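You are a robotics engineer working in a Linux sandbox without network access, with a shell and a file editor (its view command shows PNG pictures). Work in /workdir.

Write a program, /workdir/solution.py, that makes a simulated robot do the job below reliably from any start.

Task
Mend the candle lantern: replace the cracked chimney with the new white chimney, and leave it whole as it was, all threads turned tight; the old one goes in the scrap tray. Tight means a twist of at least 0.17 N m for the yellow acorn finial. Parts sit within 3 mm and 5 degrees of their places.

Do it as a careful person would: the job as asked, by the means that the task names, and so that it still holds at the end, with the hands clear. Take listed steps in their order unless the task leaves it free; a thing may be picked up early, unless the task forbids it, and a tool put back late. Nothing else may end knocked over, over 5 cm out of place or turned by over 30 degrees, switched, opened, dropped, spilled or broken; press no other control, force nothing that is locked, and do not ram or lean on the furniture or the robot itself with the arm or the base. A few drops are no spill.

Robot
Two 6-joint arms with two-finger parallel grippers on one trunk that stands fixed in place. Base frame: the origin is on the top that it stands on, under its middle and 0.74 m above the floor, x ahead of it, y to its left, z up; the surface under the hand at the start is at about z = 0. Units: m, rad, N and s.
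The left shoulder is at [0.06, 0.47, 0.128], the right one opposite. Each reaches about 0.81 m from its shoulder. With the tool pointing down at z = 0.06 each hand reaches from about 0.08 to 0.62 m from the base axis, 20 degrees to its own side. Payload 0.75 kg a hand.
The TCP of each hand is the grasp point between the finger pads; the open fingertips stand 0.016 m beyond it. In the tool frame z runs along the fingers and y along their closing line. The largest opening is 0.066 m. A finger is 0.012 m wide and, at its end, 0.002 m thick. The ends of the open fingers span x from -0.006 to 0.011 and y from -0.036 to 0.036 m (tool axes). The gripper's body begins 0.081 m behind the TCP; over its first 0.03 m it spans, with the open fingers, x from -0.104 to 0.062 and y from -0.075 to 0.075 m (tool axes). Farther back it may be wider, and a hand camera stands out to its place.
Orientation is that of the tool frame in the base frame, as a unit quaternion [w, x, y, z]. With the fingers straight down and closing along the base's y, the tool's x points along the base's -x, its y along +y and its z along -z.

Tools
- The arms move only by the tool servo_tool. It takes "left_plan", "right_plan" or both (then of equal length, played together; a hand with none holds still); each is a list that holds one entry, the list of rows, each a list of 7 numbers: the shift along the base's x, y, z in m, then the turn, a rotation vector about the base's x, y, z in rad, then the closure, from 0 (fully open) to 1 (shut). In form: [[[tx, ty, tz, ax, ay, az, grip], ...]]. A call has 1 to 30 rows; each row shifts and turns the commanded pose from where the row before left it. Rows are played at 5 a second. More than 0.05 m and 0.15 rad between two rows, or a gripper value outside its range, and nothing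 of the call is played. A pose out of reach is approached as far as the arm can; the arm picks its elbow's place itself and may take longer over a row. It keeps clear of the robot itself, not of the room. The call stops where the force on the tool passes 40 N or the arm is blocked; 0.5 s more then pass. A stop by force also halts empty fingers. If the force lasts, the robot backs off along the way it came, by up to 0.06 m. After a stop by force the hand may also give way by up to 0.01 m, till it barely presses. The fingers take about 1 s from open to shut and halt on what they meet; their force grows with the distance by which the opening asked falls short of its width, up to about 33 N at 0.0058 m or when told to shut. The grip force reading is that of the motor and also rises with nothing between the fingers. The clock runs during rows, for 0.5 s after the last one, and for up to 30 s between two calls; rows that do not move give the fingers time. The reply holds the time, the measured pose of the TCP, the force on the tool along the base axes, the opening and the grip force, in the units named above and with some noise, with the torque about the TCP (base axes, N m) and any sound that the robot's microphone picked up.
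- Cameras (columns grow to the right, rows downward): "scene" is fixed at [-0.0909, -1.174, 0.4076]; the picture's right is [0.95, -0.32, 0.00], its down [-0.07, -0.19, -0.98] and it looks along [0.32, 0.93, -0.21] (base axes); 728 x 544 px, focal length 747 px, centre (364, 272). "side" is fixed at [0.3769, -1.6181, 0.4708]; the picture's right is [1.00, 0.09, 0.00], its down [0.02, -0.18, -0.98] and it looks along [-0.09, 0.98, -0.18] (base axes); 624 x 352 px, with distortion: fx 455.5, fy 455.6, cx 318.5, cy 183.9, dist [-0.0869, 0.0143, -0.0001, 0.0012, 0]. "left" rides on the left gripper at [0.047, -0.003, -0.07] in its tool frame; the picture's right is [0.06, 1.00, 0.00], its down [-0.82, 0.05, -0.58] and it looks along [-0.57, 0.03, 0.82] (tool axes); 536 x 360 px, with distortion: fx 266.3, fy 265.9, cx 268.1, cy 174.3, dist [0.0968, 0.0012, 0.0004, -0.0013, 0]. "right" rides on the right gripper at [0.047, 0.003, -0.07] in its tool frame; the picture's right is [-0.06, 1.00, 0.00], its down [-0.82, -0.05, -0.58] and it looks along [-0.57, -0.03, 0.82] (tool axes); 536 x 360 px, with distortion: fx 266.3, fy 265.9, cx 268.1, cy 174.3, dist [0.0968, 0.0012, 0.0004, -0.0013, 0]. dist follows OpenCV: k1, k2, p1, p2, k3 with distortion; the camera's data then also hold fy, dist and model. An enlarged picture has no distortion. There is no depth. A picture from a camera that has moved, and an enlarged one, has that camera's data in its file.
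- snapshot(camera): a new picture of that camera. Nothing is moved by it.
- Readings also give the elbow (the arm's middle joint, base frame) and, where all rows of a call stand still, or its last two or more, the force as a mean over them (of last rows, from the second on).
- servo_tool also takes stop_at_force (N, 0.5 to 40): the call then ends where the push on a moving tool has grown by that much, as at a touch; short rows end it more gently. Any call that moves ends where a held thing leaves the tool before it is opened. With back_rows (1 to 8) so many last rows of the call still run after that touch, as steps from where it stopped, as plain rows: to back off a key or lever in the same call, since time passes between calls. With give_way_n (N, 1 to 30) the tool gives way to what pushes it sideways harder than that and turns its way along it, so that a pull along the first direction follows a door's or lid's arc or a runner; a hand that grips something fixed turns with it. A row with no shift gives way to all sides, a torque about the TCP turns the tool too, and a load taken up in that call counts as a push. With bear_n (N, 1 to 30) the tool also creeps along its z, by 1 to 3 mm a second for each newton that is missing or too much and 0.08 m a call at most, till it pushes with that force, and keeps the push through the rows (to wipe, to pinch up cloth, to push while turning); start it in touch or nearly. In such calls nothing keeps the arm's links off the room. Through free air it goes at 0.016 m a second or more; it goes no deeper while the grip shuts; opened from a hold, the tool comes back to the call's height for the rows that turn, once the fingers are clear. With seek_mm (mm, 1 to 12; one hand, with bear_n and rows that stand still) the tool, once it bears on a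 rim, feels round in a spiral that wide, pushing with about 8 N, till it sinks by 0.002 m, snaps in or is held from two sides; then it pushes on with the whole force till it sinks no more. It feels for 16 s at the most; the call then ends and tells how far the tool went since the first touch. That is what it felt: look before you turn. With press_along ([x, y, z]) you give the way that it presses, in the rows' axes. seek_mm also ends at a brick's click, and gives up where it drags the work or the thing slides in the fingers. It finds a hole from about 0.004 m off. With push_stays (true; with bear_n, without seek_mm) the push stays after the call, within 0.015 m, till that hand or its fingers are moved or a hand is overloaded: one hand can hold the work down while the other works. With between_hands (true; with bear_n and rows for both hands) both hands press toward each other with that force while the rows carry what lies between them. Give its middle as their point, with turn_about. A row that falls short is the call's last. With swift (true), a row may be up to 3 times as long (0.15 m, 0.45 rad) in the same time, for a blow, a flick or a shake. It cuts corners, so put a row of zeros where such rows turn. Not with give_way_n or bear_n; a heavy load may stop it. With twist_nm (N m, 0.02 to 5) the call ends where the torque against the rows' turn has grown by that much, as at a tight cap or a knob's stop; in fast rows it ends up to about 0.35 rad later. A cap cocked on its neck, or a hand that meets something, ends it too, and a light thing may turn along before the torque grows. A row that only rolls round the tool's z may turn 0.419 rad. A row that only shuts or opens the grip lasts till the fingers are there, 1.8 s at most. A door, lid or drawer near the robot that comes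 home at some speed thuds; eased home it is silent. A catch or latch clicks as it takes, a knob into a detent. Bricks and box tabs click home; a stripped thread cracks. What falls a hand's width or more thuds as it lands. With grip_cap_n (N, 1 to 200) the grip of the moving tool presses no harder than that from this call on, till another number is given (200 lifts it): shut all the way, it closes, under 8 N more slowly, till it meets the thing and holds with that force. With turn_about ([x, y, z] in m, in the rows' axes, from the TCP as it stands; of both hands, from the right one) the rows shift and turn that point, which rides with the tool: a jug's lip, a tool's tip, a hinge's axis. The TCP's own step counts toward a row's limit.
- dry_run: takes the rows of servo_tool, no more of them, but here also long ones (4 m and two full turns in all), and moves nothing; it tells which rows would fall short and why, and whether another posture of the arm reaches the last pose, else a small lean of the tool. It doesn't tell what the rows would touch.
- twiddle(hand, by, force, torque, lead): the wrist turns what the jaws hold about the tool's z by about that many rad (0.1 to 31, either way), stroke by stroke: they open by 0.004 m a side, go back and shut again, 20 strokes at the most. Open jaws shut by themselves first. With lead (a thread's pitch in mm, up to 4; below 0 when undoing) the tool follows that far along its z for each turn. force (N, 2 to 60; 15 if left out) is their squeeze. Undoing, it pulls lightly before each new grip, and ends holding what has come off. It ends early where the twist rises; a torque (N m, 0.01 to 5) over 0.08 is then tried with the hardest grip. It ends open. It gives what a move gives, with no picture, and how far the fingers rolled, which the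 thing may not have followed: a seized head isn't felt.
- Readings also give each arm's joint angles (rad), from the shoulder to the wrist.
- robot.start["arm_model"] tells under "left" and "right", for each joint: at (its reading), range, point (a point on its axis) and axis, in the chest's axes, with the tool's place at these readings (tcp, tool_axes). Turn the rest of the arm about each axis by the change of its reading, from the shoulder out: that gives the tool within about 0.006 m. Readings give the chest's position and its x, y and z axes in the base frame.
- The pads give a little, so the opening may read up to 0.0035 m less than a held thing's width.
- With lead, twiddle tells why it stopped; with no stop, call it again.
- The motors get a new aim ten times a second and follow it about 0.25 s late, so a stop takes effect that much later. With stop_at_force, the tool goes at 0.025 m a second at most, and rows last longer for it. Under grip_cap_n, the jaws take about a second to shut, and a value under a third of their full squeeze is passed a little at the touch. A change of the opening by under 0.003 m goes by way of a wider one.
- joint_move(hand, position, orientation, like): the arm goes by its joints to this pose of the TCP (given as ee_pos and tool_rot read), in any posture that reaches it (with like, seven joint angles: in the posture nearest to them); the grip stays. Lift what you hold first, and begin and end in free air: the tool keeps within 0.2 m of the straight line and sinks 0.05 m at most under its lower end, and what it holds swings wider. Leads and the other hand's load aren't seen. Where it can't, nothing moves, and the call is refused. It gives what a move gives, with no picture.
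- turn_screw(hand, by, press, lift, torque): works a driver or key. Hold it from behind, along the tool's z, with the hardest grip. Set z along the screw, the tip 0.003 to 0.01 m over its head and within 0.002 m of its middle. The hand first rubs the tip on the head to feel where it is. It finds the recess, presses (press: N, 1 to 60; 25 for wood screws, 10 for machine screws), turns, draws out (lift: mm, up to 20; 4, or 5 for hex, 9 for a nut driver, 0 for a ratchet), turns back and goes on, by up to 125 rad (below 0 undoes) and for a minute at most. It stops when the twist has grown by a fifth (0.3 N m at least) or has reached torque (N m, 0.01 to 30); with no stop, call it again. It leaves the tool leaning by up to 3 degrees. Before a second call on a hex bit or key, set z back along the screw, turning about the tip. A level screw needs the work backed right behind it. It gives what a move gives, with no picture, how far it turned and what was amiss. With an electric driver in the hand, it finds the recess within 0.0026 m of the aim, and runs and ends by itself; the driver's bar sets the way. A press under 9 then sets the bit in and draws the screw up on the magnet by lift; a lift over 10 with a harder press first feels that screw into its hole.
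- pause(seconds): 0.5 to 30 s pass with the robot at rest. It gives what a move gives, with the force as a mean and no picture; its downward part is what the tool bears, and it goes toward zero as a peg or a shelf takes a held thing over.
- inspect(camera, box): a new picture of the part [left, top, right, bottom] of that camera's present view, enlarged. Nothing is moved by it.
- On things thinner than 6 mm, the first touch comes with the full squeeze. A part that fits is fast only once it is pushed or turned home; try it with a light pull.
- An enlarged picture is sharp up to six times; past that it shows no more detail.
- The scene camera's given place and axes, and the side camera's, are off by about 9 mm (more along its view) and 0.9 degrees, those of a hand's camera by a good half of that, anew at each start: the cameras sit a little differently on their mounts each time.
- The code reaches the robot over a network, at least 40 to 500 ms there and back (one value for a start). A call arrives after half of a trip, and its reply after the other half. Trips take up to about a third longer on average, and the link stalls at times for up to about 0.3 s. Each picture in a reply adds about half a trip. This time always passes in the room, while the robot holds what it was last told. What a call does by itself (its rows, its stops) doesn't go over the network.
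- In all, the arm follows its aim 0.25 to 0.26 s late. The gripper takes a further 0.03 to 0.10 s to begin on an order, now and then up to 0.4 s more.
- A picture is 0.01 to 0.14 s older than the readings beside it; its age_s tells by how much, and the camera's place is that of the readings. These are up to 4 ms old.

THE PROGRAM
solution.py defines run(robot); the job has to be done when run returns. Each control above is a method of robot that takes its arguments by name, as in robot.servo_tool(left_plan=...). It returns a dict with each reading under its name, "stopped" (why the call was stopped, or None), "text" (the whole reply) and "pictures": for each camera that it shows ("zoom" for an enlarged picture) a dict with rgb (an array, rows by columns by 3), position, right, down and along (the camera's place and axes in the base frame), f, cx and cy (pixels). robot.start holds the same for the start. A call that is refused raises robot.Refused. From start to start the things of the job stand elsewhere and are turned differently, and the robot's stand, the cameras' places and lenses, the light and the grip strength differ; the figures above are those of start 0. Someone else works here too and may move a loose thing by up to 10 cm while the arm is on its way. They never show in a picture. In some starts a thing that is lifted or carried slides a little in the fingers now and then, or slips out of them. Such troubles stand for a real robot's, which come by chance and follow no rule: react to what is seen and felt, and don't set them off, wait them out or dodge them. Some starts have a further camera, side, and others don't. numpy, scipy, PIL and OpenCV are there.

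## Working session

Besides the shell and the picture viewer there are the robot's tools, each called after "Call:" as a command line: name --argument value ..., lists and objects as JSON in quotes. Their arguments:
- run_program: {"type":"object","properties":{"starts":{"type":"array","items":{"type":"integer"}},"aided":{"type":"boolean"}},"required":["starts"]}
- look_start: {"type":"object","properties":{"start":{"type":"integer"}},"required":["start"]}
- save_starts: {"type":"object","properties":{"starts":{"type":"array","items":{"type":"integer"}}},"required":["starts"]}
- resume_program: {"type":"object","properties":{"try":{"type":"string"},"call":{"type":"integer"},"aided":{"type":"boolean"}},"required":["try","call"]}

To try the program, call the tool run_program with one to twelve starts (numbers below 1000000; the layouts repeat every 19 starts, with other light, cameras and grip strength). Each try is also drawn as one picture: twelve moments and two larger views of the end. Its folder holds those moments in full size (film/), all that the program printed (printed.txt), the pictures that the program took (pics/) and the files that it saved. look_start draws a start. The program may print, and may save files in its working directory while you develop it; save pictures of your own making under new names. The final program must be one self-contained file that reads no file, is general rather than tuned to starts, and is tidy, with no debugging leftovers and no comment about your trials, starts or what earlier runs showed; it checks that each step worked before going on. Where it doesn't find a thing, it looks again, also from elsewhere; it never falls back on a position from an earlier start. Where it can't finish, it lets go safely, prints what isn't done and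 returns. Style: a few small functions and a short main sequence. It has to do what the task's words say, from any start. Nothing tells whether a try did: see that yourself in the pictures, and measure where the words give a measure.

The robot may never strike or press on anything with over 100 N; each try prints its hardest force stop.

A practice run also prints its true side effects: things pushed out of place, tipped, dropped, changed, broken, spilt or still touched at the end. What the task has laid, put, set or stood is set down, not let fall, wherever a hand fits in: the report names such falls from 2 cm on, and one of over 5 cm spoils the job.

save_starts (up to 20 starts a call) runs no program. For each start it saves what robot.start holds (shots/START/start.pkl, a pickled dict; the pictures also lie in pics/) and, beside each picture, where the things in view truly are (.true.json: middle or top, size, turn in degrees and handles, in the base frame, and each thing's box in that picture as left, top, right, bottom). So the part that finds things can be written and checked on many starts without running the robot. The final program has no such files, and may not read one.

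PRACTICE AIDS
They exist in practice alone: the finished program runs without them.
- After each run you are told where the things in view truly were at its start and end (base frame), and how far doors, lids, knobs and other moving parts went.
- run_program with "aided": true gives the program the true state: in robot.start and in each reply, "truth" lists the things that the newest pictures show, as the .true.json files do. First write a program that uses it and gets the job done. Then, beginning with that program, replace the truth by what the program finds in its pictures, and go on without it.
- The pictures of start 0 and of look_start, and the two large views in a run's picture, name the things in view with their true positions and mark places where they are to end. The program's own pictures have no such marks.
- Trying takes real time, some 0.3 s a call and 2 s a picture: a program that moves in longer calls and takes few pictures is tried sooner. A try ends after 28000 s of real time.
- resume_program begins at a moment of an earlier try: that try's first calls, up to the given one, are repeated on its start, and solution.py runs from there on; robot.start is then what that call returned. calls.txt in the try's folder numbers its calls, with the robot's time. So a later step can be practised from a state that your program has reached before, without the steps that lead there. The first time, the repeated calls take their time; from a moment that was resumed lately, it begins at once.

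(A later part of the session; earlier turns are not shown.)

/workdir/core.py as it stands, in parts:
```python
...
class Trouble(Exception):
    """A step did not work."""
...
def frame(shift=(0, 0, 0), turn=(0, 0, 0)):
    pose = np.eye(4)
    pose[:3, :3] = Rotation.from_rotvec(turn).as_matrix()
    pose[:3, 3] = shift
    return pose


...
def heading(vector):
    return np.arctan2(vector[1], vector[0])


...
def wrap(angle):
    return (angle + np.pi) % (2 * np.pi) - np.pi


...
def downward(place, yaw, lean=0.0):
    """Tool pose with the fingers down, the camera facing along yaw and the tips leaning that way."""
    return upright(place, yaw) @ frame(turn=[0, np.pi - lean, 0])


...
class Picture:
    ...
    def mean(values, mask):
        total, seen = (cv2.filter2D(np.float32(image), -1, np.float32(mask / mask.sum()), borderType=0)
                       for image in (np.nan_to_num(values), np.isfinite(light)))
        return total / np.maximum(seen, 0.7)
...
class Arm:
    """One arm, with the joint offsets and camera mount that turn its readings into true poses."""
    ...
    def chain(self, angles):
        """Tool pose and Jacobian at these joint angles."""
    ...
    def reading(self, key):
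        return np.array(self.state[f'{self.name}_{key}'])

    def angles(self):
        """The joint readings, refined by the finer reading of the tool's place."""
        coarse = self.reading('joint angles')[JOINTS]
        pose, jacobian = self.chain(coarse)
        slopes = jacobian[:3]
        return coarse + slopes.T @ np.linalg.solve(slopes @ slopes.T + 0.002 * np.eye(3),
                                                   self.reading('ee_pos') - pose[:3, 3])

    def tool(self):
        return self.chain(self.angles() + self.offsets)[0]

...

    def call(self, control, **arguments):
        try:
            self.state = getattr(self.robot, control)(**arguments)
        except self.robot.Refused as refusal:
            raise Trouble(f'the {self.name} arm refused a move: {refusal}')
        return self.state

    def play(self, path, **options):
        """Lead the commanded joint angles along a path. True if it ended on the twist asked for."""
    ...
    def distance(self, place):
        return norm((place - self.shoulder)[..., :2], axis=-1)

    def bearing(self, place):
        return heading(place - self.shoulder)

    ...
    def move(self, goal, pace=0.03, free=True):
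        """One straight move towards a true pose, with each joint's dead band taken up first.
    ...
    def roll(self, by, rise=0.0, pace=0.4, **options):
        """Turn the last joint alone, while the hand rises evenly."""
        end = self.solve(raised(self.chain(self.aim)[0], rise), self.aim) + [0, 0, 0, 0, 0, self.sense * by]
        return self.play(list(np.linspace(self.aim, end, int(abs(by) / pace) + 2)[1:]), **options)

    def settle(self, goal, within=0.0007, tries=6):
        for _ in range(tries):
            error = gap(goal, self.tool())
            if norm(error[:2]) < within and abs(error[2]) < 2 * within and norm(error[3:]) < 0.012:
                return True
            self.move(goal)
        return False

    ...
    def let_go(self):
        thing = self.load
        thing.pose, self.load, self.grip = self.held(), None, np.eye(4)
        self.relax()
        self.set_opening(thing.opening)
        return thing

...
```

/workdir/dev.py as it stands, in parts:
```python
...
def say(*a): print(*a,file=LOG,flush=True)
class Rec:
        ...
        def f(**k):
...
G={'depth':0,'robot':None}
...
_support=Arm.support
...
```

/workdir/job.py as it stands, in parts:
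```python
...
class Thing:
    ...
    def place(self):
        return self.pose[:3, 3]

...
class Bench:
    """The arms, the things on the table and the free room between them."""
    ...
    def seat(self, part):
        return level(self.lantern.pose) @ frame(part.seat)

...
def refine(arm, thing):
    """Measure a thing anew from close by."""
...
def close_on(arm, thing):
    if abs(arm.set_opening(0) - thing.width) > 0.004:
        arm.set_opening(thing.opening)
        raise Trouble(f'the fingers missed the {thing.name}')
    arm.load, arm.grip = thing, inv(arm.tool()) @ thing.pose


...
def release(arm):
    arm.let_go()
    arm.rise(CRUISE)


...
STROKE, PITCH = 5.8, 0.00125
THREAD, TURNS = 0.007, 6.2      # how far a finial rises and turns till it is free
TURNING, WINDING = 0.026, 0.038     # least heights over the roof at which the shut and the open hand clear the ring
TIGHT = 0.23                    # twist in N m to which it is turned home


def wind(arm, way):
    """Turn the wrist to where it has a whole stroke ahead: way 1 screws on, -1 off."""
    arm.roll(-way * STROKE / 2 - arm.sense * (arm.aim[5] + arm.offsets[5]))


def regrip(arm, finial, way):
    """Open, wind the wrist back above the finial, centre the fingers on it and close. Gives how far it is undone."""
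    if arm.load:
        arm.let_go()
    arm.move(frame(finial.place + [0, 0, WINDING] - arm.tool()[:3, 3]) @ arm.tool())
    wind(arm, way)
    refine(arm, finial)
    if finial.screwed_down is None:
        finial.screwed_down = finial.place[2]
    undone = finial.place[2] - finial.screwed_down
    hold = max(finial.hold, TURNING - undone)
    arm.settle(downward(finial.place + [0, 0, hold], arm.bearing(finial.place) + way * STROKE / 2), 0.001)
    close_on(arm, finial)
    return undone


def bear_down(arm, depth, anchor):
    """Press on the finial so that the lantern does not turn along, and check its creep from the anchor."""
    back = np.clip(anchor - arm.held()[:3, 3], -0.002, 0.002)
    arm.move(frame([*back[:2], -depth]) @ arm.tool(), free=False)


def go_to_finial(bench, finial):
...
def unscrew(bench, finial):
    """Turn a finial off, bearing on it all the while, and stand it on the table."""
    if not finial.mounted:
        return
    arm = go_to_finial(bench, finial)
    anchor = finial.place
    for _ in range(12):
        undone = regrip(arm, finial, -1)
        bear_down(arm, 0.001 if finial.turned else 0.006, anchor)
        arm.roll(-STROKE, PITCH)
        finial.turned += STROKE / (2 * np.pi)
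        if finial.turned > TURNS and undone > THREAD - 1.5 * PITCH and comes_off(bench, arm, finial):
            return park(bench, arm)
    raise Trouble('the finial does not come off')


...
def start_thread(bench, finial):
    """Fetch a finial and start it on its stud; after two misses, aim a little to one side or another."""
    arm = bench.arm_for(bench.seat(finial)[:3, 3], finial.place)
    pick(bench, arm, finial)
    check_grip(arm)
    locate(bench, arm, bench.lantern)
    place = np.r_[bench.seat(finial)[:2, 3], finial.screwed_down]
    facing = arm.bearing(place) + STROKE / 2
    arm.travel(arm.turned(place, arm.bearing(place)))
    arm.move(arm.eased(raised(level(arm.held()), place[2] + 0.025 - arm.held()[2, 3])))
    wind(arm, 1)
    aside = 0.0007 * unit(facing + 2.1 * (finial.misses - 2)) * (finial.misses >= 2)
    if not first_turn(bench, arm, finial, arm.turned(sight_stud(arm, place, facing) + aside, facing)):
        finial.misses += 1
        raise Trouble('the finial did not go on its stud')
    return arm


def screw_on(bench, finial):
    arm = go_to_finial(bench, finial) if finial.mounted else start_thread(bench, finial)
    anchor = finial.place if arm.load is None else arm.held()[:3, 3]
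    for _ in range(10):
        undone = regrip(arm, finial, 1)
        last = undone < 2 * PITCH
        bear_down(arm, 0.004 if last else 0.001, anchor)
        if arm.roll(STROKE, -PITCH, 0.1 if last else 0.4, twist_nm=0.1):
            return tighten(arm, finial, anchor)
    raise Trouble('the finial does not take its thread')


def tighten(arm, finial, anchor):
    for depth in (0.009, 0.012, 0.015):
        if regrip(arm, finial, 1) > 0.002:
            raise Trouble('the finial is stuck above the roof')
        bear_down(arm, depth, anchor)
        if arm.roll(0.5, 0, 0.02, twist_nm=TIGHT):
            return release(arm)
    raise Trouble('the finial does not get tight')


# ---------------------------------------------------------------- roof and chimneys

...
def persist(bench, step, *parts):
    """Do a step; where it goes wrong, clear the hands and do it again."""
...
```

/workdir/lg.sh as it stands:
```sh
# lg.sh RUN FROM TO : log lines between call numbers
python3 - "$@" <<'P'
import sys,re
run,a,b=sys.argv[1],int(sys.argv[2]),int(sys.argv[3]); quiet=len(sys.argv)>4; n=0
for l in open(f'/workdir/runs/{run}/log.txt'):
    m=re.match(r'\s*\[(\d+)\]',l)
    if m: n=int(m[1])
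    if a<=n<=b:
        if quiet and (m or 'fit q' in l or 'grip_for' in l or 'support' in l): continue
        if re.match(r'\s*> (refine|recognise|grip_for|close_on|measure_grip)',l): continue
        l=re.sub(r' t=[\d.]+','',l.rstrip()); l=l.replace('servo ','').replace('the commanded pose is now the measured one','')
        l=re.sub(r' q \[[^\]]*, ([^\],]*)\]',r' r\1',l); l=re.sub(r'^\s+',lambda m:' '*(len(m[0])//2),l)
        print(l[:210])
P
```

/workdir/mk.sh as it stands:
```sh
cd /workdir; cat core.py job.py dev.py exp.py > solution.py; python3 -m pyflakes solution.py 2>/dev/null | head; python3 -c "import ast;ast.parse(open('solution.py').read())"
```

```bash
cd /workdir && for r in runs/040_*; do echo $r; grep CURVE $r/log.txt | cut -c7-; done
```

```text
runs/040_start62
head left 0.4582517931963473 0.019 0.002
on 0 -0.010 0.052 1.795 -0.008 3.8 0.0236 0.0 -95.0 None
on 1 0.090 -0.116 1.845 0.014 2.8 0.0236 -1.0 -96.0 None
on 2 0.160 -0.107 1.895 0.012 0.5 0.0236 -4.0 -96.0 None
on 3 0.110 -0.122 1.945 0.015 1.6 0.0236 -6.0 -96.0 None
on 4 0.180 -0.127 1.995 0.019 1.6 0.0236 -8.0 -96.0 None
on 5 0.210 -0.168 2.045 0.022 -0.3 0.0236 -10.0 -96.0 None
on 6 0.240 -0.221 2.095 0.023 2.6 0.0236 -11.0 -96.0 None
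on 7 0.260 -0.224 2.145 0.026 1.1 0.0236 -13.0 -96.0 None
on 8 0.260 -0.210 2.195 0.026 0.7 0.0234 -14.0 -97.0 None
on 9 0.220 -0.201 2.245 0.027 1.0 0.0234 -14.0 -99.0 None
on 10 0.290 -0.240 2.295 0.024 2.3 0.0234 -16.0 -99.0 None
on 11 0.280 -0.247 2.345 0.031 3.3 0.0237 -17.0 -99.0 None
on 12 0.270 -0.225 2.395 0.028 2.8 0.0238 -16.0 -100.0 None
on 13 0.010 -0.063 2.445 0.009 2.5 0.0234 -17.0 -100.0 None
on 14 0.070 -0.065 2.495 0.006 0.1 0.0231 -17.0 -99.0 None
end (-17.0, -99.0)
head left 0.3625203982293352 0.019 0.005
on 0 -0.020 -0.030 -0.362 0.005 14.2 0.0235 0.0 -99.0 None
on 1 0.150 -0.115 -0.312 0.013 11.3 0.0235 -2.0 -99.0 None
on 2 0.120 -0.092 -0.262 0.016 10.8 0.0235 -5.0 -99.0 None
on 3 0.210 -0.096 -0.212 0.018 10.0 0.0235 -7.0 -99.0 None
on 4 0.200 -0.157 -0.162 0.023 11.6 0.0235 -9.0 -99.0 None
on 5 0.230 -0.144 -0.112 0.021 10.2 0.0235 -11.0 -99.0 None
on 6 0.240 -0.215 -0.062 0.027 9.7 0.0235 -13.0 -99.0 None
on 7 0.300 -0.236 -0.012 0.032 10.3 0.0235 -13.0 -100.0 None
on 8 0.320 -0.221 0.038 0.033 9.8 0.0235 -15.0 -100.0 None
on 9 0.340 -0.272 0.088 0.034 9.7 0.0234 -17.0 -100.0 None
on 10 0.370 -0.297 0.138 0.039 10.1 0.0235 -18.0 -100.0 None
on 11 0.360 -0.278 0.188 0.033 10.3 0.0236 -19.0 -100.0 None
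on 12 0.340 -0.258 0.238 0.036 9.8 0.0236 -20.0 -100.0 None
on 13 0.320 -0.285 0.288 0.030 12.6 0.0237 -20.0 -101.0 None
on 14 0.180 -0.158 0.338 0.022 10.1 0.0237 -20.0 -101.0 None
end (-20.0, -101.0)
head left 0.4639952644461742 0.018 0.009
on 0 -0.010 -0.000 -2.542 -0.004 6.9 0.0233 0.0 -101.0 None
on 1 0.140 -0.063 -2.492 0.013 4.5 0.0233 -2.0 -101.0 None
on 2 0.120 -0.111 -2.442 0.014 5.6 0.0233 -4.0 -101.0 None
on 3 0.120 -0.108 -2.392 0.017 2.4 0.0233 -6.0 -101.0 None
on 4 0.150 -0.173 -2.342 0.019 5.9 0.0233 -8.0 -101.0 None
on 5 0.250 -0.186 -2.292 0.021 2.0 0.0233 -11.0 -101.0 None
on 6 0.240 -0.171 -2.242 0.020 5.6 0.0233 -12.0 -102.0 None
on 7 0.300 -0.241 -2.192 0.026 1.9 0.0233 -14.0 -102.0 None
on 8 0.290 -0.234 -2.142 0.024 7.1 0.0231 -15.0 -102.0 None
on 9 0.350 -0.343 -2.092 0.039 3.7 0.0234 -17.0 -102.0 None
on 10 0.270 -0.223 -2.042 0.028 4.7 0.0232 -17.0 -105.0 None
on 11 0.250 -0.241 -1.992 0.029 3.3 0.0233 -18.0 -107.0 None
on 12 0.360 -0.262 -1.942 0.027 0.4 0.0232 -19.0 -108.0 None
on 13 0.320 -0.358 -1.892 0.042 1.6 0.0233 -19.0 -108.0 None
on 14 0.350 -0.243 -1.842 0.027 3.3 0.0237 -20.0 -108.0 None
end (-20.0, -108.0)
runs/040_start63
head right 0.47602816451345903 0.019 0.002
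on 0 -0.020 -0.009 -1.832 -0.003 -1.9 0.0235 0.0 -114.0 None
on 1 0.150 -0.035 -1.782 0.005 -0.7 0.0235 -2.0 -114.0 None
on 2 0.170 -0.081 -1.732 0.010 2.2 0.0235 -4.0 -114.0 None
on 3 0.110 -0.098 -1.682 0.016 -2.0 0.0235 -5.0 -115.0 None
on 4 0.160 -0.164 -1.632 0.019 -1.6 0.0235 -6.0 -116.0 None
on 5 0.190 -0.146 -1.582 0.018 -2.7 0.0235 -8.0 -117.0 None
on 6 0.210 -0.143 -1.532 0.018 -2.9 0.0235 -10.0 -117.0 None
on 7 0.230 -0.139 -1.482 0.017 0.6 0.0235 -11.0 -118.0 None
on 8 0.210 -0.146 -1.432 0.020 -0.3 0.0235 -12.0 -119.0 None
on 9 0.160 -0.178 -1.382 0.018 3.0 0.0235 -13.0 -121.0 None
on 10 0.140 -0.168 -1.332 0.017 -1.0 0.0235 -14.0 -123.0 None
on 11 0.180 -0.104 -1.282 0.020 -0.5 0.0236 -14.0 -125.0 None
on 12 0.140 -0.117 -1.232 0.019 -4.0 0.0236 -14.0 -128.0 None
on 13 0.230 -0.162 -1.182 0.021 1.4 0.0236 -15.0 -130.0 None
on 14 0.180 -0.167 -1.132 0.016 -1.2 0.0236 -15.0 -133.0 None
end (-15.0, -133.0)
head left 0.4213823111635202 0.019 0.005
on 0 -0.040 0.049 0.305 -0.002 12.8 0.0232 0.0 -133.0 None
on 1 0.110 -0.071 0.355 0.016 13.1 0.0232 -1.0 -133.0 None
on 2 0.150 -0.099 0.405 0.018 13.1 0.0232 -3.0 -133.0 None
on 3 0.170 -0.110 0.455 0.017 12.9 0.0232 -6.0 -133.0 None
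on 4 0.180 -0.138 0.505 0.016 10.3 0.0232 -8.0 -133.0 None
on 5 0.220 -0.159 0.555 0.024 11.5 0.0232 -10.0 -133.0 None
on 6 0.230 -0.185 0.605 0.019 11.7 0.0232 -13.0 -133.0 None
on 7 0.270 -0.237 0.655 0.025 9.5 0.0232 -14.0 -133.0 None
on 8 0.310 -0.233 0.705 0.031 13.1 0.0231 -15.0 -134.0 None
on 9 0.370 -0.291 0.755 0.032 12.9 0.0231 -16.0 -134.0 None
on 10 0.320 -0.277 0.805 0.034 11.4 0.0231 -17.0 -134.0 None
on 11 0.290 -0.260 0.855 0.035 11.6 0.0236 -18.0 -134.0 None
on 12 0.310 -0.258 0.905 0.034 8.7 0.0234 -19.0 -134.0 None
on 13 0.270 -0.209 0.955 0.033 10.3 0.0235 -19.0 -134.0 None
on 14 0.100 -0.128 1.005 0.015 11.7 0.0233 -19.0 -134.0 None
end (-19.0, -134.0)
head right 0.4716265730310533 0.018 0.009
on 0 -0.010 0.003 0.852 -0.003 9.5 0.0236 0.0 -134.0 None
on 1 0.120 -0.062 0.902 0.014 11.5 0.0236 -1.0 -134.0 None
on 2 0.130 -0.105 0.952 0.015 8.9 0.0236 -3.0 -135.0 None
on 3 0.170 -0.110 1.002 0.014 8.1 0.0236 -5.0 -135.0 None
on 4 0.170 -0.111 1.052 0.017 8.5 0.0236 -7.0 -135.0 None
on 5 0.160 -0.127 1.102 0.016 8.3 0.0236 -10.0 -135.0 None
on 6 0.170 -0.159 1.152 0.019 8.3 0.0231 -11.0 -135.0 None
on 7 0.270 -0.223 1.202 0.020 7.2 0.0231 -13.0 -135.0 None
on 8 0.290 -0.218 1.252 0.025 8.8 0.0235 -14.0 -135.0 None
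on 9 0.330 -0.240 1.302 0.031 6.2 0.0235 -16.0 -135.0 None
on 10 0.320 -0.231 1.352 0.027 8.8 0.0236 -17.0 -135.0 None
on 11 0.280 -0.222 1.402 0.027 9.2 0.0232 -17.0 -136.0 None
on 12 0.240 -0.197 1.452 0.023 9.1 0.0237 -17.0 -136.0 None
on 13 0.250 -0.229 1.502 0.024 5.2 0.0238 -18.0 -136.0 None
on 14 0.140 -0.152 1.552 0.016 5.9 0.0231 -18.0 -136.0 None
end (-18.0, -136.0)
```

```bash
cd /workdir && for r in runs/040_*; do echo $r; grep -B3 -A1 "CURVE head" $r/log.txt | cut -c1-170; grep -B1 "CURVE on 14" $r/log.txt | cut -c1-170; done; sh lg.sh 040_start62 60 85 | cut -c1-170
```

```text
runs/040_start62
> close_on left finial t=158.9 n=69
        [70] servo l t=159.9  p [0.2504, 0.0524, 0.1823] q [1.243, 1.548, -1.805] F [2.7, -6.3, -0.4] Tz -0.01 w 0.0236 32.8  
        [71] servo l t=161.3  p [0.2504, 0.0524, 0.1822] q [1.244, 1.548, -1.803] F [1.7, -1.6, 5.4] Tz -0.06 w 0.0236 33.4  
CURVE head left 0.4582517931963473 0.019 0.002
        [72] servo l t=162.5  p [0.2504, 0.0524, 0.1822] q [1.244, 1.546, -1.803] F [1.8, -2.0, 3.9] Tz -0.01 w 0.0236 33.2  
--
> close_on left finial t=251.5 n=149
        [150] servo l t=252.5  p [0.1612, 0.1211, 0.1795] q [1.703, 1.414, 0.365] F [-3.4, 6.2, 0.0] Tz -0.01 w 0.0235 33.3  
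        [151] servo l t=253.9  p [0.1612, 0.1213, 0.1793] q [1.707, 1.41, 0.367] F [0.3, 2.2, 14.6] Tz -0.01 w 0.0235 33.3  
CURVE head left 0.3625203982293352 0.019 0.005
        [152] servo l t=255.1  p [0.1612, 0.1212, 0.1793] q [1.707, 1.408, 0.367] F [0.1, 1.7, 14.7] Tz -0.02 w 0.0235 33.3  
--
> close_on left finial t=343.9 n=229
        [230] servo l t=345.1  p [0.144, 0.013, 0.1805] q [1.225, 1.541, 2.539] F [-1.0, 3.7, -0.4] Tz 0.0 w 0.0233 32.4  
        [231] servo l t=346.5  p [0.144, 0.0131, 0.1804] q [1.246, 1.517, 2.538] F [1.8, -5.4, 9.8] Tz -0.02 w 0.0233 32.8  
CURVE head left 0.4639952644461742 0.018 0.009
        [232] servo l t=347.7  p [0.144, 0.0131, 0.1804] q [1.248, 1.515, 2.538] F [0.9, -5.8, 8.8] Tz -0.01 w 0.0233 33.3  
          support 0.1 z 162.3
CURVE on 14 0.070 -0.065 2.495 0.006 0.1 0.0231 -17.0 -99.0 None
--
          support 10.1 z 160.0
CURVE on 14 0.180 -0.158 0.338 0.022 10.1 0.0237 -20.0 -101.0 None
--
          support 3.3 z 160.4
CURVE on 14 0.350 -0.243 -1.842 0.027 3.3 0.0237 -20.0 -108.0 None
runs/040_start63
> close_on right finial t=177.1 n=69
        [70] servo r t=178.2  p [0.2339, -0.0196, 0.1841] q [1.148, 1.539, -1.834] F [-0.2, 0.9, 5.4] Tz -0.01 w 0.0235 32.7  
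        [71] servo r t=179.7  p [0.2339, -0.0197, 0.1842] q [1.148, 1.539, -1.833] F [1.9, 3.6, -2.2] Tz -0.03 w 0.0235 33.1  
CURVE head right 0.47602816451345903 0.019 0.002
        [72] servo r t=181.1  p [0.2338, -0.0198, 0.1842] q [1.148, 1.539, -1.831] F [2.2, 3.9, -1.2] Tz -0.02 w 0.0235 33.2  
--
> close_on left finial t=304.0 n=153
        [154] servo l t=305.1  p [0.2075, 0.0836, 0.1779] q [1.452, 1.511, -0.304] F [2.1, -5.8, 2.1] Tz -0.03 w 0.0234 33.5  
        [155] servo l t=306.7  p [0.2076, 0.0838, 0.1777] q [1.461, 1.501, -0.307] F [1.3, -2.4, 14.3] Tz -0.07 w 0.0232 33.0  
CURVE head left 0.4213823111635202 0.019 0.005
        [156] servo l t=308.0  p [0.2076, 0.0838, 0.1777] q [1.463, 1.499, -0.307] F [1.2, -1.4, 14.7] Tz -0.04 w 0.0232 33.0  
--
> close_on right finial t=425.6 n=239
        [240] servo r t=426.8  p [0.1209, 0.0059, 0.1833] q [1.168, 1.532, 0.853] F [0.0, -8.4, 0.1] Tz 0.01 w 0.0236 33.0  
        [241] servo r t=428.3  p [0.1208, 0.0059, 0.1832] q [1.18, 1.52, 0.855] F [0.9, 4.7, 13.3] Tz -0.03 w 0.0236 33.1  
CURVE head right 0.4716265730310533 0.018 0.009
        [242] servo r t=429.7  p [0.1208, 0.0059, 0.1832] q [1.18, 1.518, 0.855] F [0.5, 2.8, 12.4] Tz -0.01 w 0.0236 33.3  
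          support -1.2 z 161.9
CURVE on 14 0.180 -0.167 -1.132 0.016 -1.2 0.0236 -15.0 -133.0 None
--
          support 11.7 z 159.4
CURVE on 14 0.100 -0.128 1.005 0.015 11.7 0.0233 -19.0 -134.0 None
--
          support 5.9 z 160.5
CURVE on 14 0.140 -0.152 1.552 0.016 5.9 0.0231 -18.0 -136.0 None
    [60] l  p [0.2494, 0.055, 0.2644] r0.002 F [-5.1, 8.1, -5.3] Tz 0.02 w 0.0659 0.1
    [61] joint l  p [0.2499, 0.0547, 0.2639] r0.002 F [-3.8, 9.3, -5.4] Tz 0.03 w 0.0659 0.1
    [62] l  p [0.2495, 0.05, 0.2108] r0.007 F [5.2, -10.4, 3.4] Tz -0.01 w 0.0659 0.0
    fit q=1.00 p[252.3  53.9 160.9] tilt[-0. -0.] yaw-95.0 pic 63
  < refine  p[252.3  53.9 160.9] tilt[-0. -0.] yaw-95.0 TRUE [0.25, 0.051] z0.16 tilt0 yaw-96.0
    [64] l  p [0.2494, 0.0501, 0.2111] r0.007 F [4.8, -9.6, 3.6] Tz -0.02 w 0.0363 0.0
    [65] l  p [0.2486, 0.0521, 0.2144] r0.014 F [3.2, -6.4, -0.5] Tz -0.03 w 0.0363 0.1
   settle True 1 [-0.1 -0.9  1.1 -4.4 -1.2 -2.1]
< go_to_finial left
    [66] l  p [0.2468, 0.0495, 0.1982] r0.019 F [4.3, -9.1, 3.1] Tz -0.03 w 0.0363 0.0
    [67] l  p [0.246, 0.0503, 0.1982] r-1.791 F [3.8, -8.8, 1.3] Tz 0.02 w 0.0363 0.1
    fit q=1.00 p[253.1  54.6 162.4] tilt[-0.  0.] yaw-95.3 pic 68
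< refine  p[253.1  54.6 162.4] tilt[-0.  0.] yaw-95.3 TRUE [0.25, 0.051] z0.16 tilt0 yaw-96.0
    [69] l  p [0.25, 0.0522, 0.1822] r-1.805 F [5.0, -10.0, 1.4] Tz 0.0 w 0.0363 0.0
   settle True 1 [-0.8 -0.3 -1.2 -3.2 -4.6  6.3]
    [70] l  p [0.2504, 0.0524, 0.1823] r-1.805 F [2.7, -6.3, -0.4] Tz -0.01 w 0.0236 32.8
    [71] l  p [0.2504, 0.0524, 0.1822] r-1.803 F [1.7, -1.6, 5.4] Tz -0.06 w 0.0236 33.4
CURVE head left 0.4582517931963473 0.019 0.002
    [72] l  p [0.2504, 0.0524, 0.1822] r-1.803 F [1.8, -2.0, 3.9] Tz -0.01 w 0.0236 33.2
    [73] pause r {'seconds': 1.5} p [0.3063, -0.4753, 0.3043] r0.072 F [-0.2, 0.7, -0.1] Tz -0.02 w 0.0659 0.1
     support 3.8 z 162.3
CURVE on 0 -0.010 0.052 1.795 -0.008 3.8 0.0236 0.0 -95.0 None
    [75] l  p [0.2504, 0.0524, 0.1822] r-1.824 F [0.6, -1.1, 3.0] Tz 0.14 w 0.0236 33.0
    [76] l  p [0.2504, 0.0523, 0.1822] r-1.827 F [0.4, -0.3, 3.7] Tz 0.09 w 0.0236 32.8
    [77] pause r {'seconds': 1.5} p [0.3063, -0.4753, 0.3042] r0.072 F [-0.3, 0.0, 0.4] Tz 0.0 w 0.0659 0.0
     support 2.8 z 162.3
CURVE on 1 0.090 -0.116 1.845 0.014 2.8 0.0236 -1.0 -96.0 None
    [79] l  p [0.2504, 0.0523, 0.1822] r-1.874 F [-0.5, 1.1, 0.5] Tz 0.19 w 0.0236 33.8
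    [80] l  p [0.2504, 0.0523, 0.1822] r-1.878 F [-0.4, 2.2, 1.1] Tz 0.16 w 0.0236 33.4
    [81] pause r {'seconds': 1.5} p [0.3063, -0.4753, 0.3042] r0.072 F [0.4, -0.3, 0.6] Tz 0.0 w 0.0659 0.1
     support 0.5 z 162.3
CURVE on 2 0.160 -0.107 1.895 0.012 0.5 0.0236 -4.0 -96.0 None
    [83] l  p [0.2504, 0.0522, 0.1822] r-1.92 F [0.4, 0.2, 0.8] Tz 0.22 w 0.0236 32.8
    [84] l  p [0.2504, 0.0521, 0.1822] r-1.927 F [0.9, 0.9, 1.9] Tz 0.11 w 0.0236 32.7
    [85] pause r {'seconds': 1.5} p [0.3063, -0.4754, 0.3041] r0.072 F [0.3, -0.1, 0.2] Tz 0.0 w 0.0659 0.2
     support 1.6 z 162.3
CURVE on 3 0.110 -0.122 1.945 0.015 1.6 0.0236 -6.0 -96.0 None
```

```bash
cd /workdir && for r in runs/03[3-9]_* runs/02[5-9]_*; do python3 - $r <<'P'
import sys,re,numpy as np
try: v=[(m[1],float(m[2])) for l in open(sys.argv[1]+'/log.txt') for m in [re.search(r'servo (\w) .* w 0\.02[34]\d* ([\d.]+)',l)] if m]
except Exception: v=[]
if v: print(sys.argv[1][5:],*['%s %.1f'%(a,np.median([f for b,f in v if b==a])) for a in 'lr' if any(b==a for b,f in v)],end=' | ')
P
done
```

```text
033_start3 l 33.0 r 33.0 | 033_start39 l 33.0 | 033_start40 l 33.0 r 33.0 | 033_start45 r 33.0 | 033_start47 l 33.0 r 33.0 | 033_start50 r 33.0 | 033_start52 r 33.0 | 033_start54 r 33.0 | 034_start45 r 0.1 | 035_start43 l 33.0 | 035_start44 l 33.0 r 33.0 | 035_start45 r 33.0 | 035_start48 l 33.0 r 33.0 | 035_start49 l 32.9 r 33.0 | 035_start50 r 33.0 | 035_start51 l 33.0 r 33.0 | 035_start55 l 33.0 r 33.0 | 036_start49 l 33.0 | 036_start51 l 33.0 r 33.0 | 037_start56 r 33.0 | 037_start57 l 33.0 | 037_start58 l 33.0 | 037_start59 l 33.0 r 33.1 | 037_start60 l 33.0 r 33.0 | 037_start61 l 33.0 r 33.0 | 037_start68 l 33.0 r 33.0 | 037_start69 r 33.0 | 037_start70 l 33.0 r 33.0 | 037_start71 r 33.0 | 038_start62 l 33.0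 | 038_start63 l 33.0 r 33.0 | 038_start64 r 33.0 | 038_start65 l 33.0 | 039_start62 l 33.0 | 039_start63 l 33.0 r 33.0 | 028_start4 r 33.0 | 029_start15 l 32.9 | 029_start4 r 33.0 | 
```

```bash
cd /workdir && cp core.py core_v7.py && cp job.py job_v7.py && python3 - <<'P'
c=open('core.py').read()
c=c.replace('''    def call(self, control, **arguments):
''','''    def effort(self):
        """The twist that the resting wrist exerts about the fingers' axis, as a mean of a few readings."""
        readings = []
        for _ in range(4):
            self.play([self.aim] * 2)
            readings.append(-self.reading('wrist_torque') @ self.chain(self.angles())[0][:3, 2])
        return np.mean(readings)

    def call(self, control, **arguments):
''')
open('core.py','w').write(c)
j=open('job.py').read()
old=j[j.index("TURNING, WINDING ="):j.index("def bear_down")]
new='''TURNING, WINDING = 0.026, 0.038     # least heights over the roof at which the shut and the open hand clear the ring
DEEP = 0.019                    # height of a firm hold, for which the fingers have to stand clear of the ring
TIGHT, TIGHTER = 0.22, 0.27     # the wrist's twist in N m, its own friction included: enough, and aimed at


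def wind(arm, ahead):
    """Turn the wrist till it has that angle to go, screwing on, to the middle of its range."""
    arm.roll(-ahead - arm.sense * (arm.aim[5] + arm.offsets[5]))


def regrip(arm, finial, ahead, hold=None):
    """Open, wind the wrist back above the finial, centre the fingers on it and close. Gives how far it is undone."""
    if arm.load:
        arm.let_go()
    arm.move(frame(finial.place + [0, 0, WINDING] - arm.tool()[:3, 3]) @ arm.tool())
    wind(arm, ahead)
    refine(arm, finial)
    if finial.screwed_down is None:
        finial.screwed_down = finial.place[2]
    undone = finial.place[2] - finial.screwed_down
    hold = hold or max(finial.hold, TURNING - undone)
    arm.settle(downward(finial.place + [0, 0, hold], arm.bearing(finial.place) + ahead), 0.001)
    close_on(arm, finial)
    return undone


'''
j=j.replace(old,new)
j=j.replace("regrip(arm, finial, -1)","regrip(arm, finial, -STROKE / 2)").replace("undone = regrip(arm, finial, 1)","undone = regrip(arm, finial, STROKE / 2)").replace("    wind(arm, 1)\n","    wind(arm, STROKE / 2)\n")
j=j.replace("return tighten(arm, finial, anchor)","return tighten(bench, arm, finial, anchor)")
old=j[j.index("def tighten"):j.index("# ---------------------------------------------------------------- roof and chimneys")]
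new='''def tighten(bench, arm, finial, anchor):
    """Take a firm hold, with the fingers side-on to the ring, and turn in small steps till the twist is there."""
    side_on = wrap(2 * (heading(bench.seat(bench.roof)[:3, 3] - bench.seat(finial)[:3, 3]) - arm.bearing(anchor))) / 2
    for press in (0.05, 0.065, 0.08):
        if regrip(arm, finial, side_on + 0.3, DEEP) > 0.002:
            raise Trouble('the finial is stuck above the roof')
        bear_down(arm, press * arm.distance(anchor) ** 2, anchor)
        most = 0
        for _ in range(12):
            arm.roll(0.05)
            effort = arm.effort()
            most = max(most, effort)
            if effort > TIGHTER or effort < most - 0.07:
                break
        if most > TIGHT:
            return release(arm)
    raise Trouble('the finial does not get tight')


'''
j=j.replace(old,new)
open('job.py','w').write(j)
P
grep -n "wind(\|regrip(" job.py
cat > exp_tight.py <<'E'
def rel(arm,finial):
    G['robot'].snapshot(camera=arm.name)
    T=[t for t in G['robot'].truth if 'centre' in t]; f=min((t for t in T if 'finial' in t['name']),key=lambda t:norm(np.array(t['centre'][:2])-finial.place[:2]))
    r=[t for t in T if 'lantern' in t['name']][0]
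    return (f['yaw']-r['yaw']+180)%360-180,r['yaw']
_effort=Arm.effort
def effort(self):
    r=_effort(self); say('CURVE %.3f %.1f'%(r,_support(self)),*rel(self,self.load)); return r
Arm.effort=effort
def run(robot):
    robot=G['robot']=Rec(robot); b=Bench(robot)
    try:
        persist(b,survey); persist(b,draw_near)
        for finial in b.finials:
            arm=go_to_finial(b,finial); anchor=finial.place; y0=rel(arm,finial)[1]
            regrip(arm,finial,-STROKE/2); bear_down(arm,0.006,anchor); arm.roll(-STROKE,PITCH); release(arm)
            say('CURVE head',arm.name,'%.2f'%arm.distance(anchor),y0,rel(arm,finial))
            persist(b,screw_on,finial); r=rel(arm,finial); print(arm.name[0],'%.2f'%arm.distance(anchor),r[0],r[1]-y0,end=' | ')
    except Exception: say(traceback.format_exc()); print(traceback.format_exc()[-300:])
E
cp exp_tight.py exp.py; sh mk.sh
```

```text
439:def wind(arm, ahead):
444:def regrip(arm, finial, ahead, hold=None):
449:    wind(arm, ahead)
499:        undone = regrip(arm, finial, -STROKE / 2)
546:    wind(arm, STROKE / 2)
558:        undone = regrip(arm, finial, STROKE / 2)
570:        if regrip(arm, finial, side_on + 0.3, DEEP) > 0.002:
```

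Call:
run_program --starts '[56,57,58,59,60,61]' --aided true

```text
start 56: the program ran to its end; ended at 753 s after 419 calls; force stops 0; side effects: none; picture: runs/041_start56/film.png
truly, at the start (base frame, m): black candle lantern middle [0.164, -0.048, 0.084], turned -80.0 degrees; white chimney middle [0.369, -0.093, 0.062], turned 73.0 degrees; round lantern roof middle [0.164, -0.048, 0.189], turned -80.0 degrees; yellow acorn finial middle [0.225, -0.037, 0.175], turned -80.0 degrees; yellow acorn finial middle [0.124, -0.001, 0.175], turned -80.0 degrees; yellow acorn finial middle [0.143, -0.106, 0.175], turned -80.0 degrees; cracked chimney middle [0.164, -0.048, 0.086], turned -80.0 degrees; scrap tray top [0.325, -0.29, 0.004], turned -90.0 degrees; red drilled plinth middle [0.335, 0.4, 0.02], turned -90.0 degrees; woolly sheep body middle [0.405, 0.595, 0.03], turned -90.0 degrees; scrap tray middle [0.325, -0.29, 0.015], turned -90.0 degrees; finished sample sheep middle [0.565, 0.42, 0.097], turned -102.0 degrees; black dowel leg middle [0.249, 0.564, 0.048], turned -90.0 degrees; black dowel leg middle [0.249, 0.616, 0.048], turned -90.0 degrees; wooden crow middle [0.35, 0.224, 0.041], turned -90.0 degrees; black sheep head middle [0.26, 0.242, 0.041], turned -90.0 degrees
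truly, at the end (base frame, m): black candle lantern middle [0.16, -0.045, 0.084], turned -84.0 degrees; white chimney middle [0.369, -0.093, 0.062], turned 73.0 degrees; round lantern roof middle [0.16, -0.045, 0.189], turned -84.0 degrees; yellow acorn finial middle [0.221, -0.039, 0.175], turned -100.0 degrees; yellow acorn finial middle [0.123, 0.005, 0.175], turned -102.0 degrees; yellow acorn finial middle [0.135, -0.102, 0.175], turned -101.0 degrees; cracked chimney middle [0.16, -0.045, 0.086], turned -84.0 degrees; scrap tray top [0.325, -0.29, 0.004], turned -90.0 degrees; black dowel leg middle [0.249, 0.564, 0.048], turned -90.0 degrees; red drilled plinth middle [0.335, 0.4, 0.02], turned -90.0 degrees; black dowel leg middle [0.249, 0.616, 0.048], turned -90.0 degrees; woolly sheep body middle [0.405, 0.595, 0.03], turned -90.0 degrees; black sheep head middle [0.26, 0.242, 0.041], turned -90.0 degrees; wooden crow middle [0.35, 0.224, 0.041], turned -90.0 degrees; finished sample sheep middle [0.565, 0.42, 0.097], turned -102.0 degrees; scrap tray middle [0.325, -0.29, 0.015], turned -90.0 degrees
r 0.46 -17.0 -2.0 | r 0.48 -18.0 -1.0 | r 0.37 -17.0 -1.0 |

start 57: the program ran to its end; ended at 702 s after 442 calls; force stops 0; side effects: none; picture: runs/041_start57/film.png
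truly, at the start (base frame, m): black candle lantern middle [0.345, 0.047, 0.084], turned -99.0 degrees; white chimney middle [0.312, -0.142, 0.062], turned -135.0 degrees; round lantern roof middle [0.345, 0.047, 0.189], turned -99.0 degrees; yellow acorn finial middle [0.406, 0.037, 0.175], turned -99.0 degrees; yellow acorn finial middle [0.323, 0.105, 0.175], turned -99.0 degrees; yellow acorn finial middle [0.306, -0.001, 0.175], turned -99.0 degrees; cracked chimney middle [0.345, 0.047, 0.086], turned -99.0 degrees; scrap tray top [0.275, -0.29, 0.004], turned -90.0 degrees; wooden crow middle [0.3, 0.224, 0.041], turned -90.0 degrees; black sheep head middle [0.21, 0.242, 0.041], turned -90.0 degrees; scrap tray middle [0.275, -0.29, 0.015], turned -90.0 degrees; leaflet middle [0.583, -0.06, 0.133], turned -90.0 degrees; red drilled plinth middle [0.285, 0.4, 0.02], turned -90.0 degrees
truly, at the end (base frame, m): black candle lantern middle [0.314, 0.081, 0.084], turned -104.0 degrees; white chimney middle [0.312, -0.142, 0.062], turned -135.0 degrees; round lantern roof middle [0.314, 0.081, 0.189], turned -105.0 degrees; yellow acorn finial middle [0.374, 0.066, 0.175], turned -122.0 degrees; yellow acorn finial middle [0.297, 0.141, 0.175], turned -120.0 degrees; yellow acorn finial middle [0.27, 0.037, 0.175], turned -121.0 degrees; cracked chimney middle [0.314, 0.081, 0.086], turned -104.0 degrees; scrap tray top [0.275, -0.29, 0.004], turned -90.0 degrees; wooden crow middle [0.3, 0.224, 0.041], turned -90.0 degrees; scrap tray middle [0.275, -0.29, 0.015], turned -90.0 degrees; leaflet middle [0.583, -0.06, 0.133], turned -90.0 degrees; red drilled plinth middle [0.285, 0.4, 0.02], turned -90.0 degrees
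l 0.51 -17.0 -3.0 | l 0.41 -15.0 0.0 | l 0.48 -17.0 -1.0 |

start 58: the program ran to its end; ended at 650 s after 433 calls; force stops 0; side effects: none; picture: runs/041_start58/film.png
truly, at the start (base frame, m): black candle lantern middle [0.337, 0.063, 0.084], turned -99.0 degrees; white chimney middle [0.144, 0.006, 0.062], turned 163.0 degrees; round lantern roof middle [0.337, 0.063, 0.189], turned -99.0 degrees; yellow acorn finial middle [0.398, 0.053, 0.175], turned -99.0 degrees; yellow acorn finial middle [0.315, 0.121, 0.175], turned -99.0 degrees; yellow acorn finial middle [0.297, 0.015, 0.175], turned -99.0 degrees; cracked chimney middle [0.337, 0.063, 0.086], turned -99.0 degrees; scrap tray top [0.275, -0.29, 0.004], turned -90.0 degrees; wooden crow middle [0.3, 0.224, 0.041], turned -90.0 degrees; black sheep head middle [0.21, 0.242, 0.041], turned -90.0 degrees; leaflet middle [0.555, -0.051, 0.133], turned -87.0 degrees; scrap tray middle [0.275, -0.29, 0.015], turned -90.0 degrees; red drilled plinth middle [0.285, 0.4, 0.02], turned -90.0 degrees; finished sample sheep middle [0.515, 0.42, 0.097], turned -102.0 degrees
truly, at the end (base frame, m): black candle lantern middle [0.322, 0.082, 0.084], turned -102.0 degrees; white chimney middle [0.144, 0.006, 0.062], turned 163.0 degrees; round lantern roof middle [0.322, 0.082, 0.189], turned -102.0 degrees; yellow acorn finial middle [0.383, 0.07, 0.175], turned -119.0 degrees; yellow acorn finial middle [0.303, 0.141, 0.175], turned -118.0 degrees; yellow acorn finial middle [0.281, 0.036, 0.175], turned -116.0 degrees; cracked chimney middle [0.322, 0.082, 0.086], turned -102.0 degrees; scrap tray top [0.275, -0.29, 0.004], turned -90.0 degrees; wooden crow middle [0.3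, 0.224, 0.041], turned -90.0 degrees; black sheep head middle [0.21, 0.242, 0.041], turned -90.0 degrees; leaflet middle [0.555, -0.051, 0.133], turned -87.0 degrees; scrap tray middle [0.275, -0.29, 0.015], turned -90.0 degrees; red drilled plinth middle [0.285, 0.4, 0.02], turned -90.0 degrees
l 0.51 -17.0 0.0 | l 0.40 -16.0 0.0 | l 0.48 -14.0 -2.0 |

start 59: the program ran to its end; ended at 571 s after 387 calls; force stops 0; side effects: none; picture: runs/041_start59/film.png
truly, at the start (base frame, m): black candle lantern middle [0.234, -0.001, 0.084], turned -72.0 degrees; white chimney middle [0.386, 0.05, 0.062], turned 11.0 degrees; round lantern roof middle [0.234, -0.001, 0.189], turned -72.0 degrees; yellow acorn finial middle [0.293, 0.019, 0.175], turned -72.0 degrees; yellow acorn finial middle [0.188, 0.041, 0.175], turned -72.0 degrees; yellow acorn finial middle [0.221, -0.061, 0.175], turned -72.0 degrees; cracked chimney middle [0.234, -0.001, 0.086], turned -72.0 degrees; scrap tray top [0.325, -0.34, 0.004], turned -90.0 degrees; black sheep head middle [0.26, 0.192, 0.041], turned -90.0 degrees; wooden crow middle [0.35, 0.174, 0.041], turned -90.0 degrees; scrap tray middle [0.325, -0.34, 0.015], turned -90.0 degrees; red drilled plinth middle [0.335, 0.35, 0.02], turned -90.0 degrees; leaflet middle [0.601, -0.105, 0.133], turned -94.0 degrees
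truly, at the end (base frame, m): black candle lantern middle [0.233, -0.002, 0.084], turned -74.0 degrees; white chimney middle [0.386, 0.05, 0.062], turned 11.0 degrees; round lantern roof middle [0.233, -0.002, 0.189], turned -74.0 degrees; yellow acorn finial middle [0.293, 0.015, 0.175], turned -89.0 degrees; yellow acorn finial middle [0.189, 0.041, 0.175], turned -90.0 degrees; yellow acorn finial middle [0.218, -0.062, 0.175], turned -90.0 degrees; cracked chimney middle [0.233, -0.002, 0.086], turned -74.0 degrees; scrap tray top [0.325, -0.34, 0.004], turned -90.0 degrees; black dowel leg middle [0.301, 0.514, 0.048], turned -90.0 degrees; black dowel leg middle [0.249, 0.514, 0.048], turned -90.0 degrees; black dowel leg middle [0.301, 0.566, 0.048], turned -90.0 degrees; black dowel leg middle [0.249, 0.566, 0.048], turned -90.0 degrees; woolly sheep body middle [0.405, 0.545, 0.03], turned -90.0 degrees; red drilled plinth middle [0.335, 0.35, 0.02], turned -90.0 degrees; black sheep head middle [0.26, 0.192, 0.041], turned -90.0 degrees; wooden crow middle [0.35, 0.174, 0.041], turned -90.0 degrees
l 0.51 -15.0 0.0 | l 0.44 -16.0 -1.0 | r 0.44 -16.0 -1.0 |

start 60: the program ran to its end; ended at 759 s after 559 calls; force stops 0; side effects: none; picture: runs/041_start60/film.png
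truly, at the start (base frame, m): black candle lantern middle [0.224, 0.009, 0.084], turned -80.0 degrees; white chimney middle [0.38, 0.114, 0.062], turned 176.0 degrees; round lantern roof middle [0.224, 0.009, 0.189], turned -80.0 degrees; yellow acorn finial middle [0.285, 0.02, 0.175], turned -80.0 degrees; yellow acorn finial middle [0.184, 0.056, 0.175], turned -80.0 degrees; yellow acorn finial middle [0.203, -0.05, 0.175], turned -80.0 degrees; cracked chimney middle [0.224, 0.009, 0.086], turned -80.0 degrees; scrap tray top [0.325, -0.29, 0.004], turned -90.0 degrees; black sheep head middle [0.26, 0.242, 0.041], turned -90.0 degrees; wooden crow middle [0.35, 0.224, 0.041], turned -90.0 degrees; scrap tray middle [0.325, -0.29, 0.015], turned -90.0 degrees; leaflet middle [0.591, 0.033, 0.133], turned -87.0 degrees; red drilled plinth middle [0.335, 0.4, 0.02], turned -90.0 degrees
truly, at the end (base frame, m): black candle lantern middle [0.221, 0.013, 0.084], turned -84.0 degrees; white chimney middle [0.38, 0.114, 0.062], turned 176.0 degrees; round lantern roof middle [0.221, 0.013, 0.189], turned -84.0 degrees; yellow acorn finial middle [0.283, 0.02, 0.175], turned -104.0 degrees; yellow acorn finial middle [0.185, 0.064, 0.175], turned -100.0 degrees; yellow acorn finial middle [0.196, -0.043, 0.175], turned -101.0 degrees; cracked chimney middle [0.222, 0.013, 0.086], turned -84.0 degrees; scrap tray top [0.325, -0.29, 0.004], turned -90.0 degrees; black dowel leg middle [0.301, 0.564, 0.048], turned -90.0 degrees; black dowel leg middle [0.249, 0.564, 0.048], turned -90.0 degrees; red drilled plinth middle [0.335, 0.4, 0.02], turned -90.0 degrees; black dowel leg middle [0.249, 0.616, 0.048], turned -90.0 degrees; woolly sheep body middle [0.405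, 0.595, 0.03], turned -90.0 degrees; black sheep head middle [0.26, 0.242, 0.041], turned -90.0 degrees; wooden crow middle [0.35, 0.224, 0.041], turned -90.0 degrees; finished sample sheep middle [0.565, 0.42, 0.097], turned -102.0 degrees
screw_on: the finial does not get tight
l 0.50 -20.0 -1.0 | l 0.42 -16.0 -3.0 | r 0.45 -17.0 0.0 |

start 61: the program ran to its end; ended at 813 s after 424 calls; force stops 0; side effects: none; picture: runs/041_start61/film.png
truly, at the start (base frame, m): black candle lantern middle [0.167, -0.039, 0.084], turned -75.0 degrees; white chimney middle [0.182, -0.23, 0.062], turned 163.0 degrees; round lantern roof middle [0.167, -0.039, 0.189], turned -75.0 degrees; yellow acorn finial middle [0.227, -0.023, 0.175], turned -75.0 degrees; yellow acorn finial middle [0.123, 0.005, 0.175], turned -75.0 degrees; yellow acorn finial middle [0.151, -0.099, 0.175], turned -75.0 degrees; cracked chimney middle [0.167, -0.039, 0.086], turned -75.0 degrees; scrap tray top [0.397, -0.143, 0.004], turned 7.0 degrees; black dowel leg middle [0.301, 0.514, 0.048], turned -90.0 degrees; woolly sheep body middle [0.405, 0.545, 0.03], turned -90.0 degrees; black dowel leg middle [0.301, 0.566, 0.048], turned -90.0 degrees; black dowel leg middle [0.249, 0.514, 0.048], turned -90.0 degrees; black dowel leg middle [0.249, 0.566, 0.048], turned -90.0 degrees; red drilled plinth middle [0.335, 0.35, 0.02], turned -90.0 degrees; finished sample sheep middle [0.565, 0.37, 0.097], turned -102.0 degrees; scrap tray middle [0.397, -0.143, 0.015], turned 7.0 degrees
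truly, at the end (base frame, m): black candle lantern middle [0.165, -0.04, 0.084], turned -80.0 degrees; white chimney middle [0.182, -0.23, 0.062], turned 163.0 degrees; round lantern roof middle [0.165, -0.04, 0.189], turned -80.0 degrees; yellow acorn finial middle [0.226, -0.029, 0.175], turned -99.0 degrees; yellow acorn finial middle [0.125, 0.008, 0.175], turned -97.0 degrees; yellow acorn finial middle [0.144, -0.098, 0.175], turned -98.0 degrees; cracked chimney middle [0.165, -0.04, 0.086], turned -80.0 degrees; scrap tray top [0.397, -0.143, 0.004], turned 7.0 degrees; black dowel leg middle [0.301, 0.514, 0.048], turned -90.0 degrees; black dowel leg middle [0.249, 0.514, 0.048], turned -90.0 degrees; black dowel leg middle [0.301, 0.566, 0.048], turned -90.0 degrees; black dowel leg middle [0.249, 0.566, 0.048], turned -90.0 degrees; woolly sheep body middle [0.405, 0.545, 0.03], turned -90.0 degrees; red drilled plinth middle [0.335, 0.35, 0.02], turned -90.0 degrees; scrap tray middle [0.397, -0.143, 0.015], turned 7.0 degrees; black sheep head middle [0.26, 0.192, 0.041], turned -90.0 degrees
r 0.48 -19.0 -2.0 | l 0.47 -16.0 -3.0 | r 0.38 -18.0 0.0 |
```

```bash
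cd /workdir && cat > t47.py <<'P'
import sys,glob,re
for r in sorted(glob.glob('runs/%s_*'%sys.argv[1])):
    print(r); line=''
    for l in open(r+'/log.txt'):
        if l.startswith('CURVE head'): print(line); line=l[11:].strip()+' :'
        elif l.startswith('CURVE'):
            a=l.split(); line+=' %d/%d'%(float(a[1])*100,-float(a[3]))
        elif re.match(r'\s*> regrip.*0190',l): line+=' ||'
    print(line)
P
python3 t47.py 041
```

```text
runs/041_start56

right 0.46 -80.0 (-29.0, -80.0) : || 10/2 7/4 8/6 12/8 16/10 20/13 23/13 25/15 27/16
right 0.48 -82.0 (-27.0, -83.0) : || 5/1 9/3 9/5 12/6 14/9 18/11 22/13 22/15 25/16 12/17
right 0.37 -83.0 (-27.0, -83.0) : || 7/1 9/4 12/6 13/8 18/10 19/12 19/13 24/15 31/17
runs/041_start57

left 0.51 -100.0 (-29.0, -99.0) : || 3/3 8/4 11/6 16/7 19/10 17/12 22/14 23/15 26/16 26/17 27/17
left 0.41 -103.0 (-29.0, -103.0) : || -3/8 -1/8 5/8 17/9 19/11 21/13 24/15 27/16
left 0.48 -103.0 (-25.0, -103.0) : || 9/1 8/3 11/5 15/8 17/10 20/12 26/14 26/16 27/17
runs/041_start58

left 0.51 -100.0 (-31.0, -98.0) : || -1/4 5/4 12/6 18/8 18/10 19/12 22/13 25/15 23/16 29/17
left 0.40 -100.0 (-29.0, -100.0) : || 2/3 11/3 9/6 16/8 18/10 20/12 24/14 27/16
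left 0.48 -100.0 (-25.0, -101.0) : || 7/1 10/2 12/5 13/7 16/9 20/11 23/12 27/14
runs/041_start59

left 0.51 -72.0 (-27.0, -71.0) : || 11/-1 9/2 13/5 14/7 17/9 23/11 24/13 27/15
left 0.44 -72.0 (-29.0, -73.0) : || 5/1 6/2 14/5 13/7 14/10 23/12 25/14 29/16
right 0.44 -73.0 (-36.0, -73.0) : || 0/3 6/3 11/5 15/8 17/10 19/11 24/13 25/15 27/16
runs/041_start60

left 0.50 -80.0 (-29.0, -79.0) : || 5/2 10/3 11/5 17/7 16/9 18/10 21/12 11/14 || 18/14 14/15 10/15 || 17/15 12/15 8/15 || 15/15 13/15 5/15 || 20/16 14/17 16/17 10/16 || 24/17 12/20
left 0.42 -81.0 (-23.0, -83.0) : || 6/-2 12/1 11/4 15/6 18/8 20/10 23/13 24/14 29/16
right 0.45 -84.0 (-26.0, -84.0) : || 8/0 11/2 13/4 16/7 16/9 23/11 26/13 26/15 30/17
runs/041_start61

right 0.48 -75.0 (-35.0, -75.0) : || -6/3 7/3 11/5 13/7 15/10 16/12 10/15 16/17 28/19
left 0.47 -77.0 (-31.0, -77.0) : || 0/3 6/3 9/4 12/6 12/8 13/9 15/11 20/13 23/14 24/15 25/16 22/17
right 0.38 -80.0 (-26.0, -79.0) : || 5/2 7/3 10/6 13/8 17/9 16/11 18/13 26/15 15/18
```

```bash
cd /workdir && python3 - <<'P'
j=open('job.py').read()
j=j.replace("TIGHT, TIGHTER = 0.22, 0.27     # the wrist's twist in N m, its own friction included: enough, and aimed at\n","FIRMEST = 0.3                   # the most twist in N m that the wrist puts on a finial, its own friction included\n")
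old=j[j.index("def tighten"):j.index("# ---------------------------------------------------------------- roof and chimneys")]
new='''def tighten(bench, arm, finial, anchor):
    """Take a firm hold, with the fingers side-on to the ring, and turn in small steps till the twist is there."""
    side_on = wrap(2 * (heading(bench.seat(bench.roof)[:3, 3] - bench.seat(finial)[:3, 3]) - arm.bearing(anchor))) / 2
    efforts = []
    for press, enough in ((0.055, 0.24), (0.07, 0.22), (0.08, 0.205)):
        if regrip(arm, finial, side_on + 0.35, DEEP) > 0.002:
            raise Trouble('the finial is stuck above the roof')
        bear_down(arm, press * arm.distance(anchor) ** 2, anchor)
        for _ in range(14):
            arm.roll(0.05)
            efforts.append(arm.effort())
            if efforts[-1] > FIRMEST:
                break
        if max(efforts) > enough:
            return release(arm)
    raise Trouble('the finial does not get tight')


'''
j=j.replace(old,new)
open('job.py','w').write(j)
P
sh mk.sh
```

```text
(no output)
```

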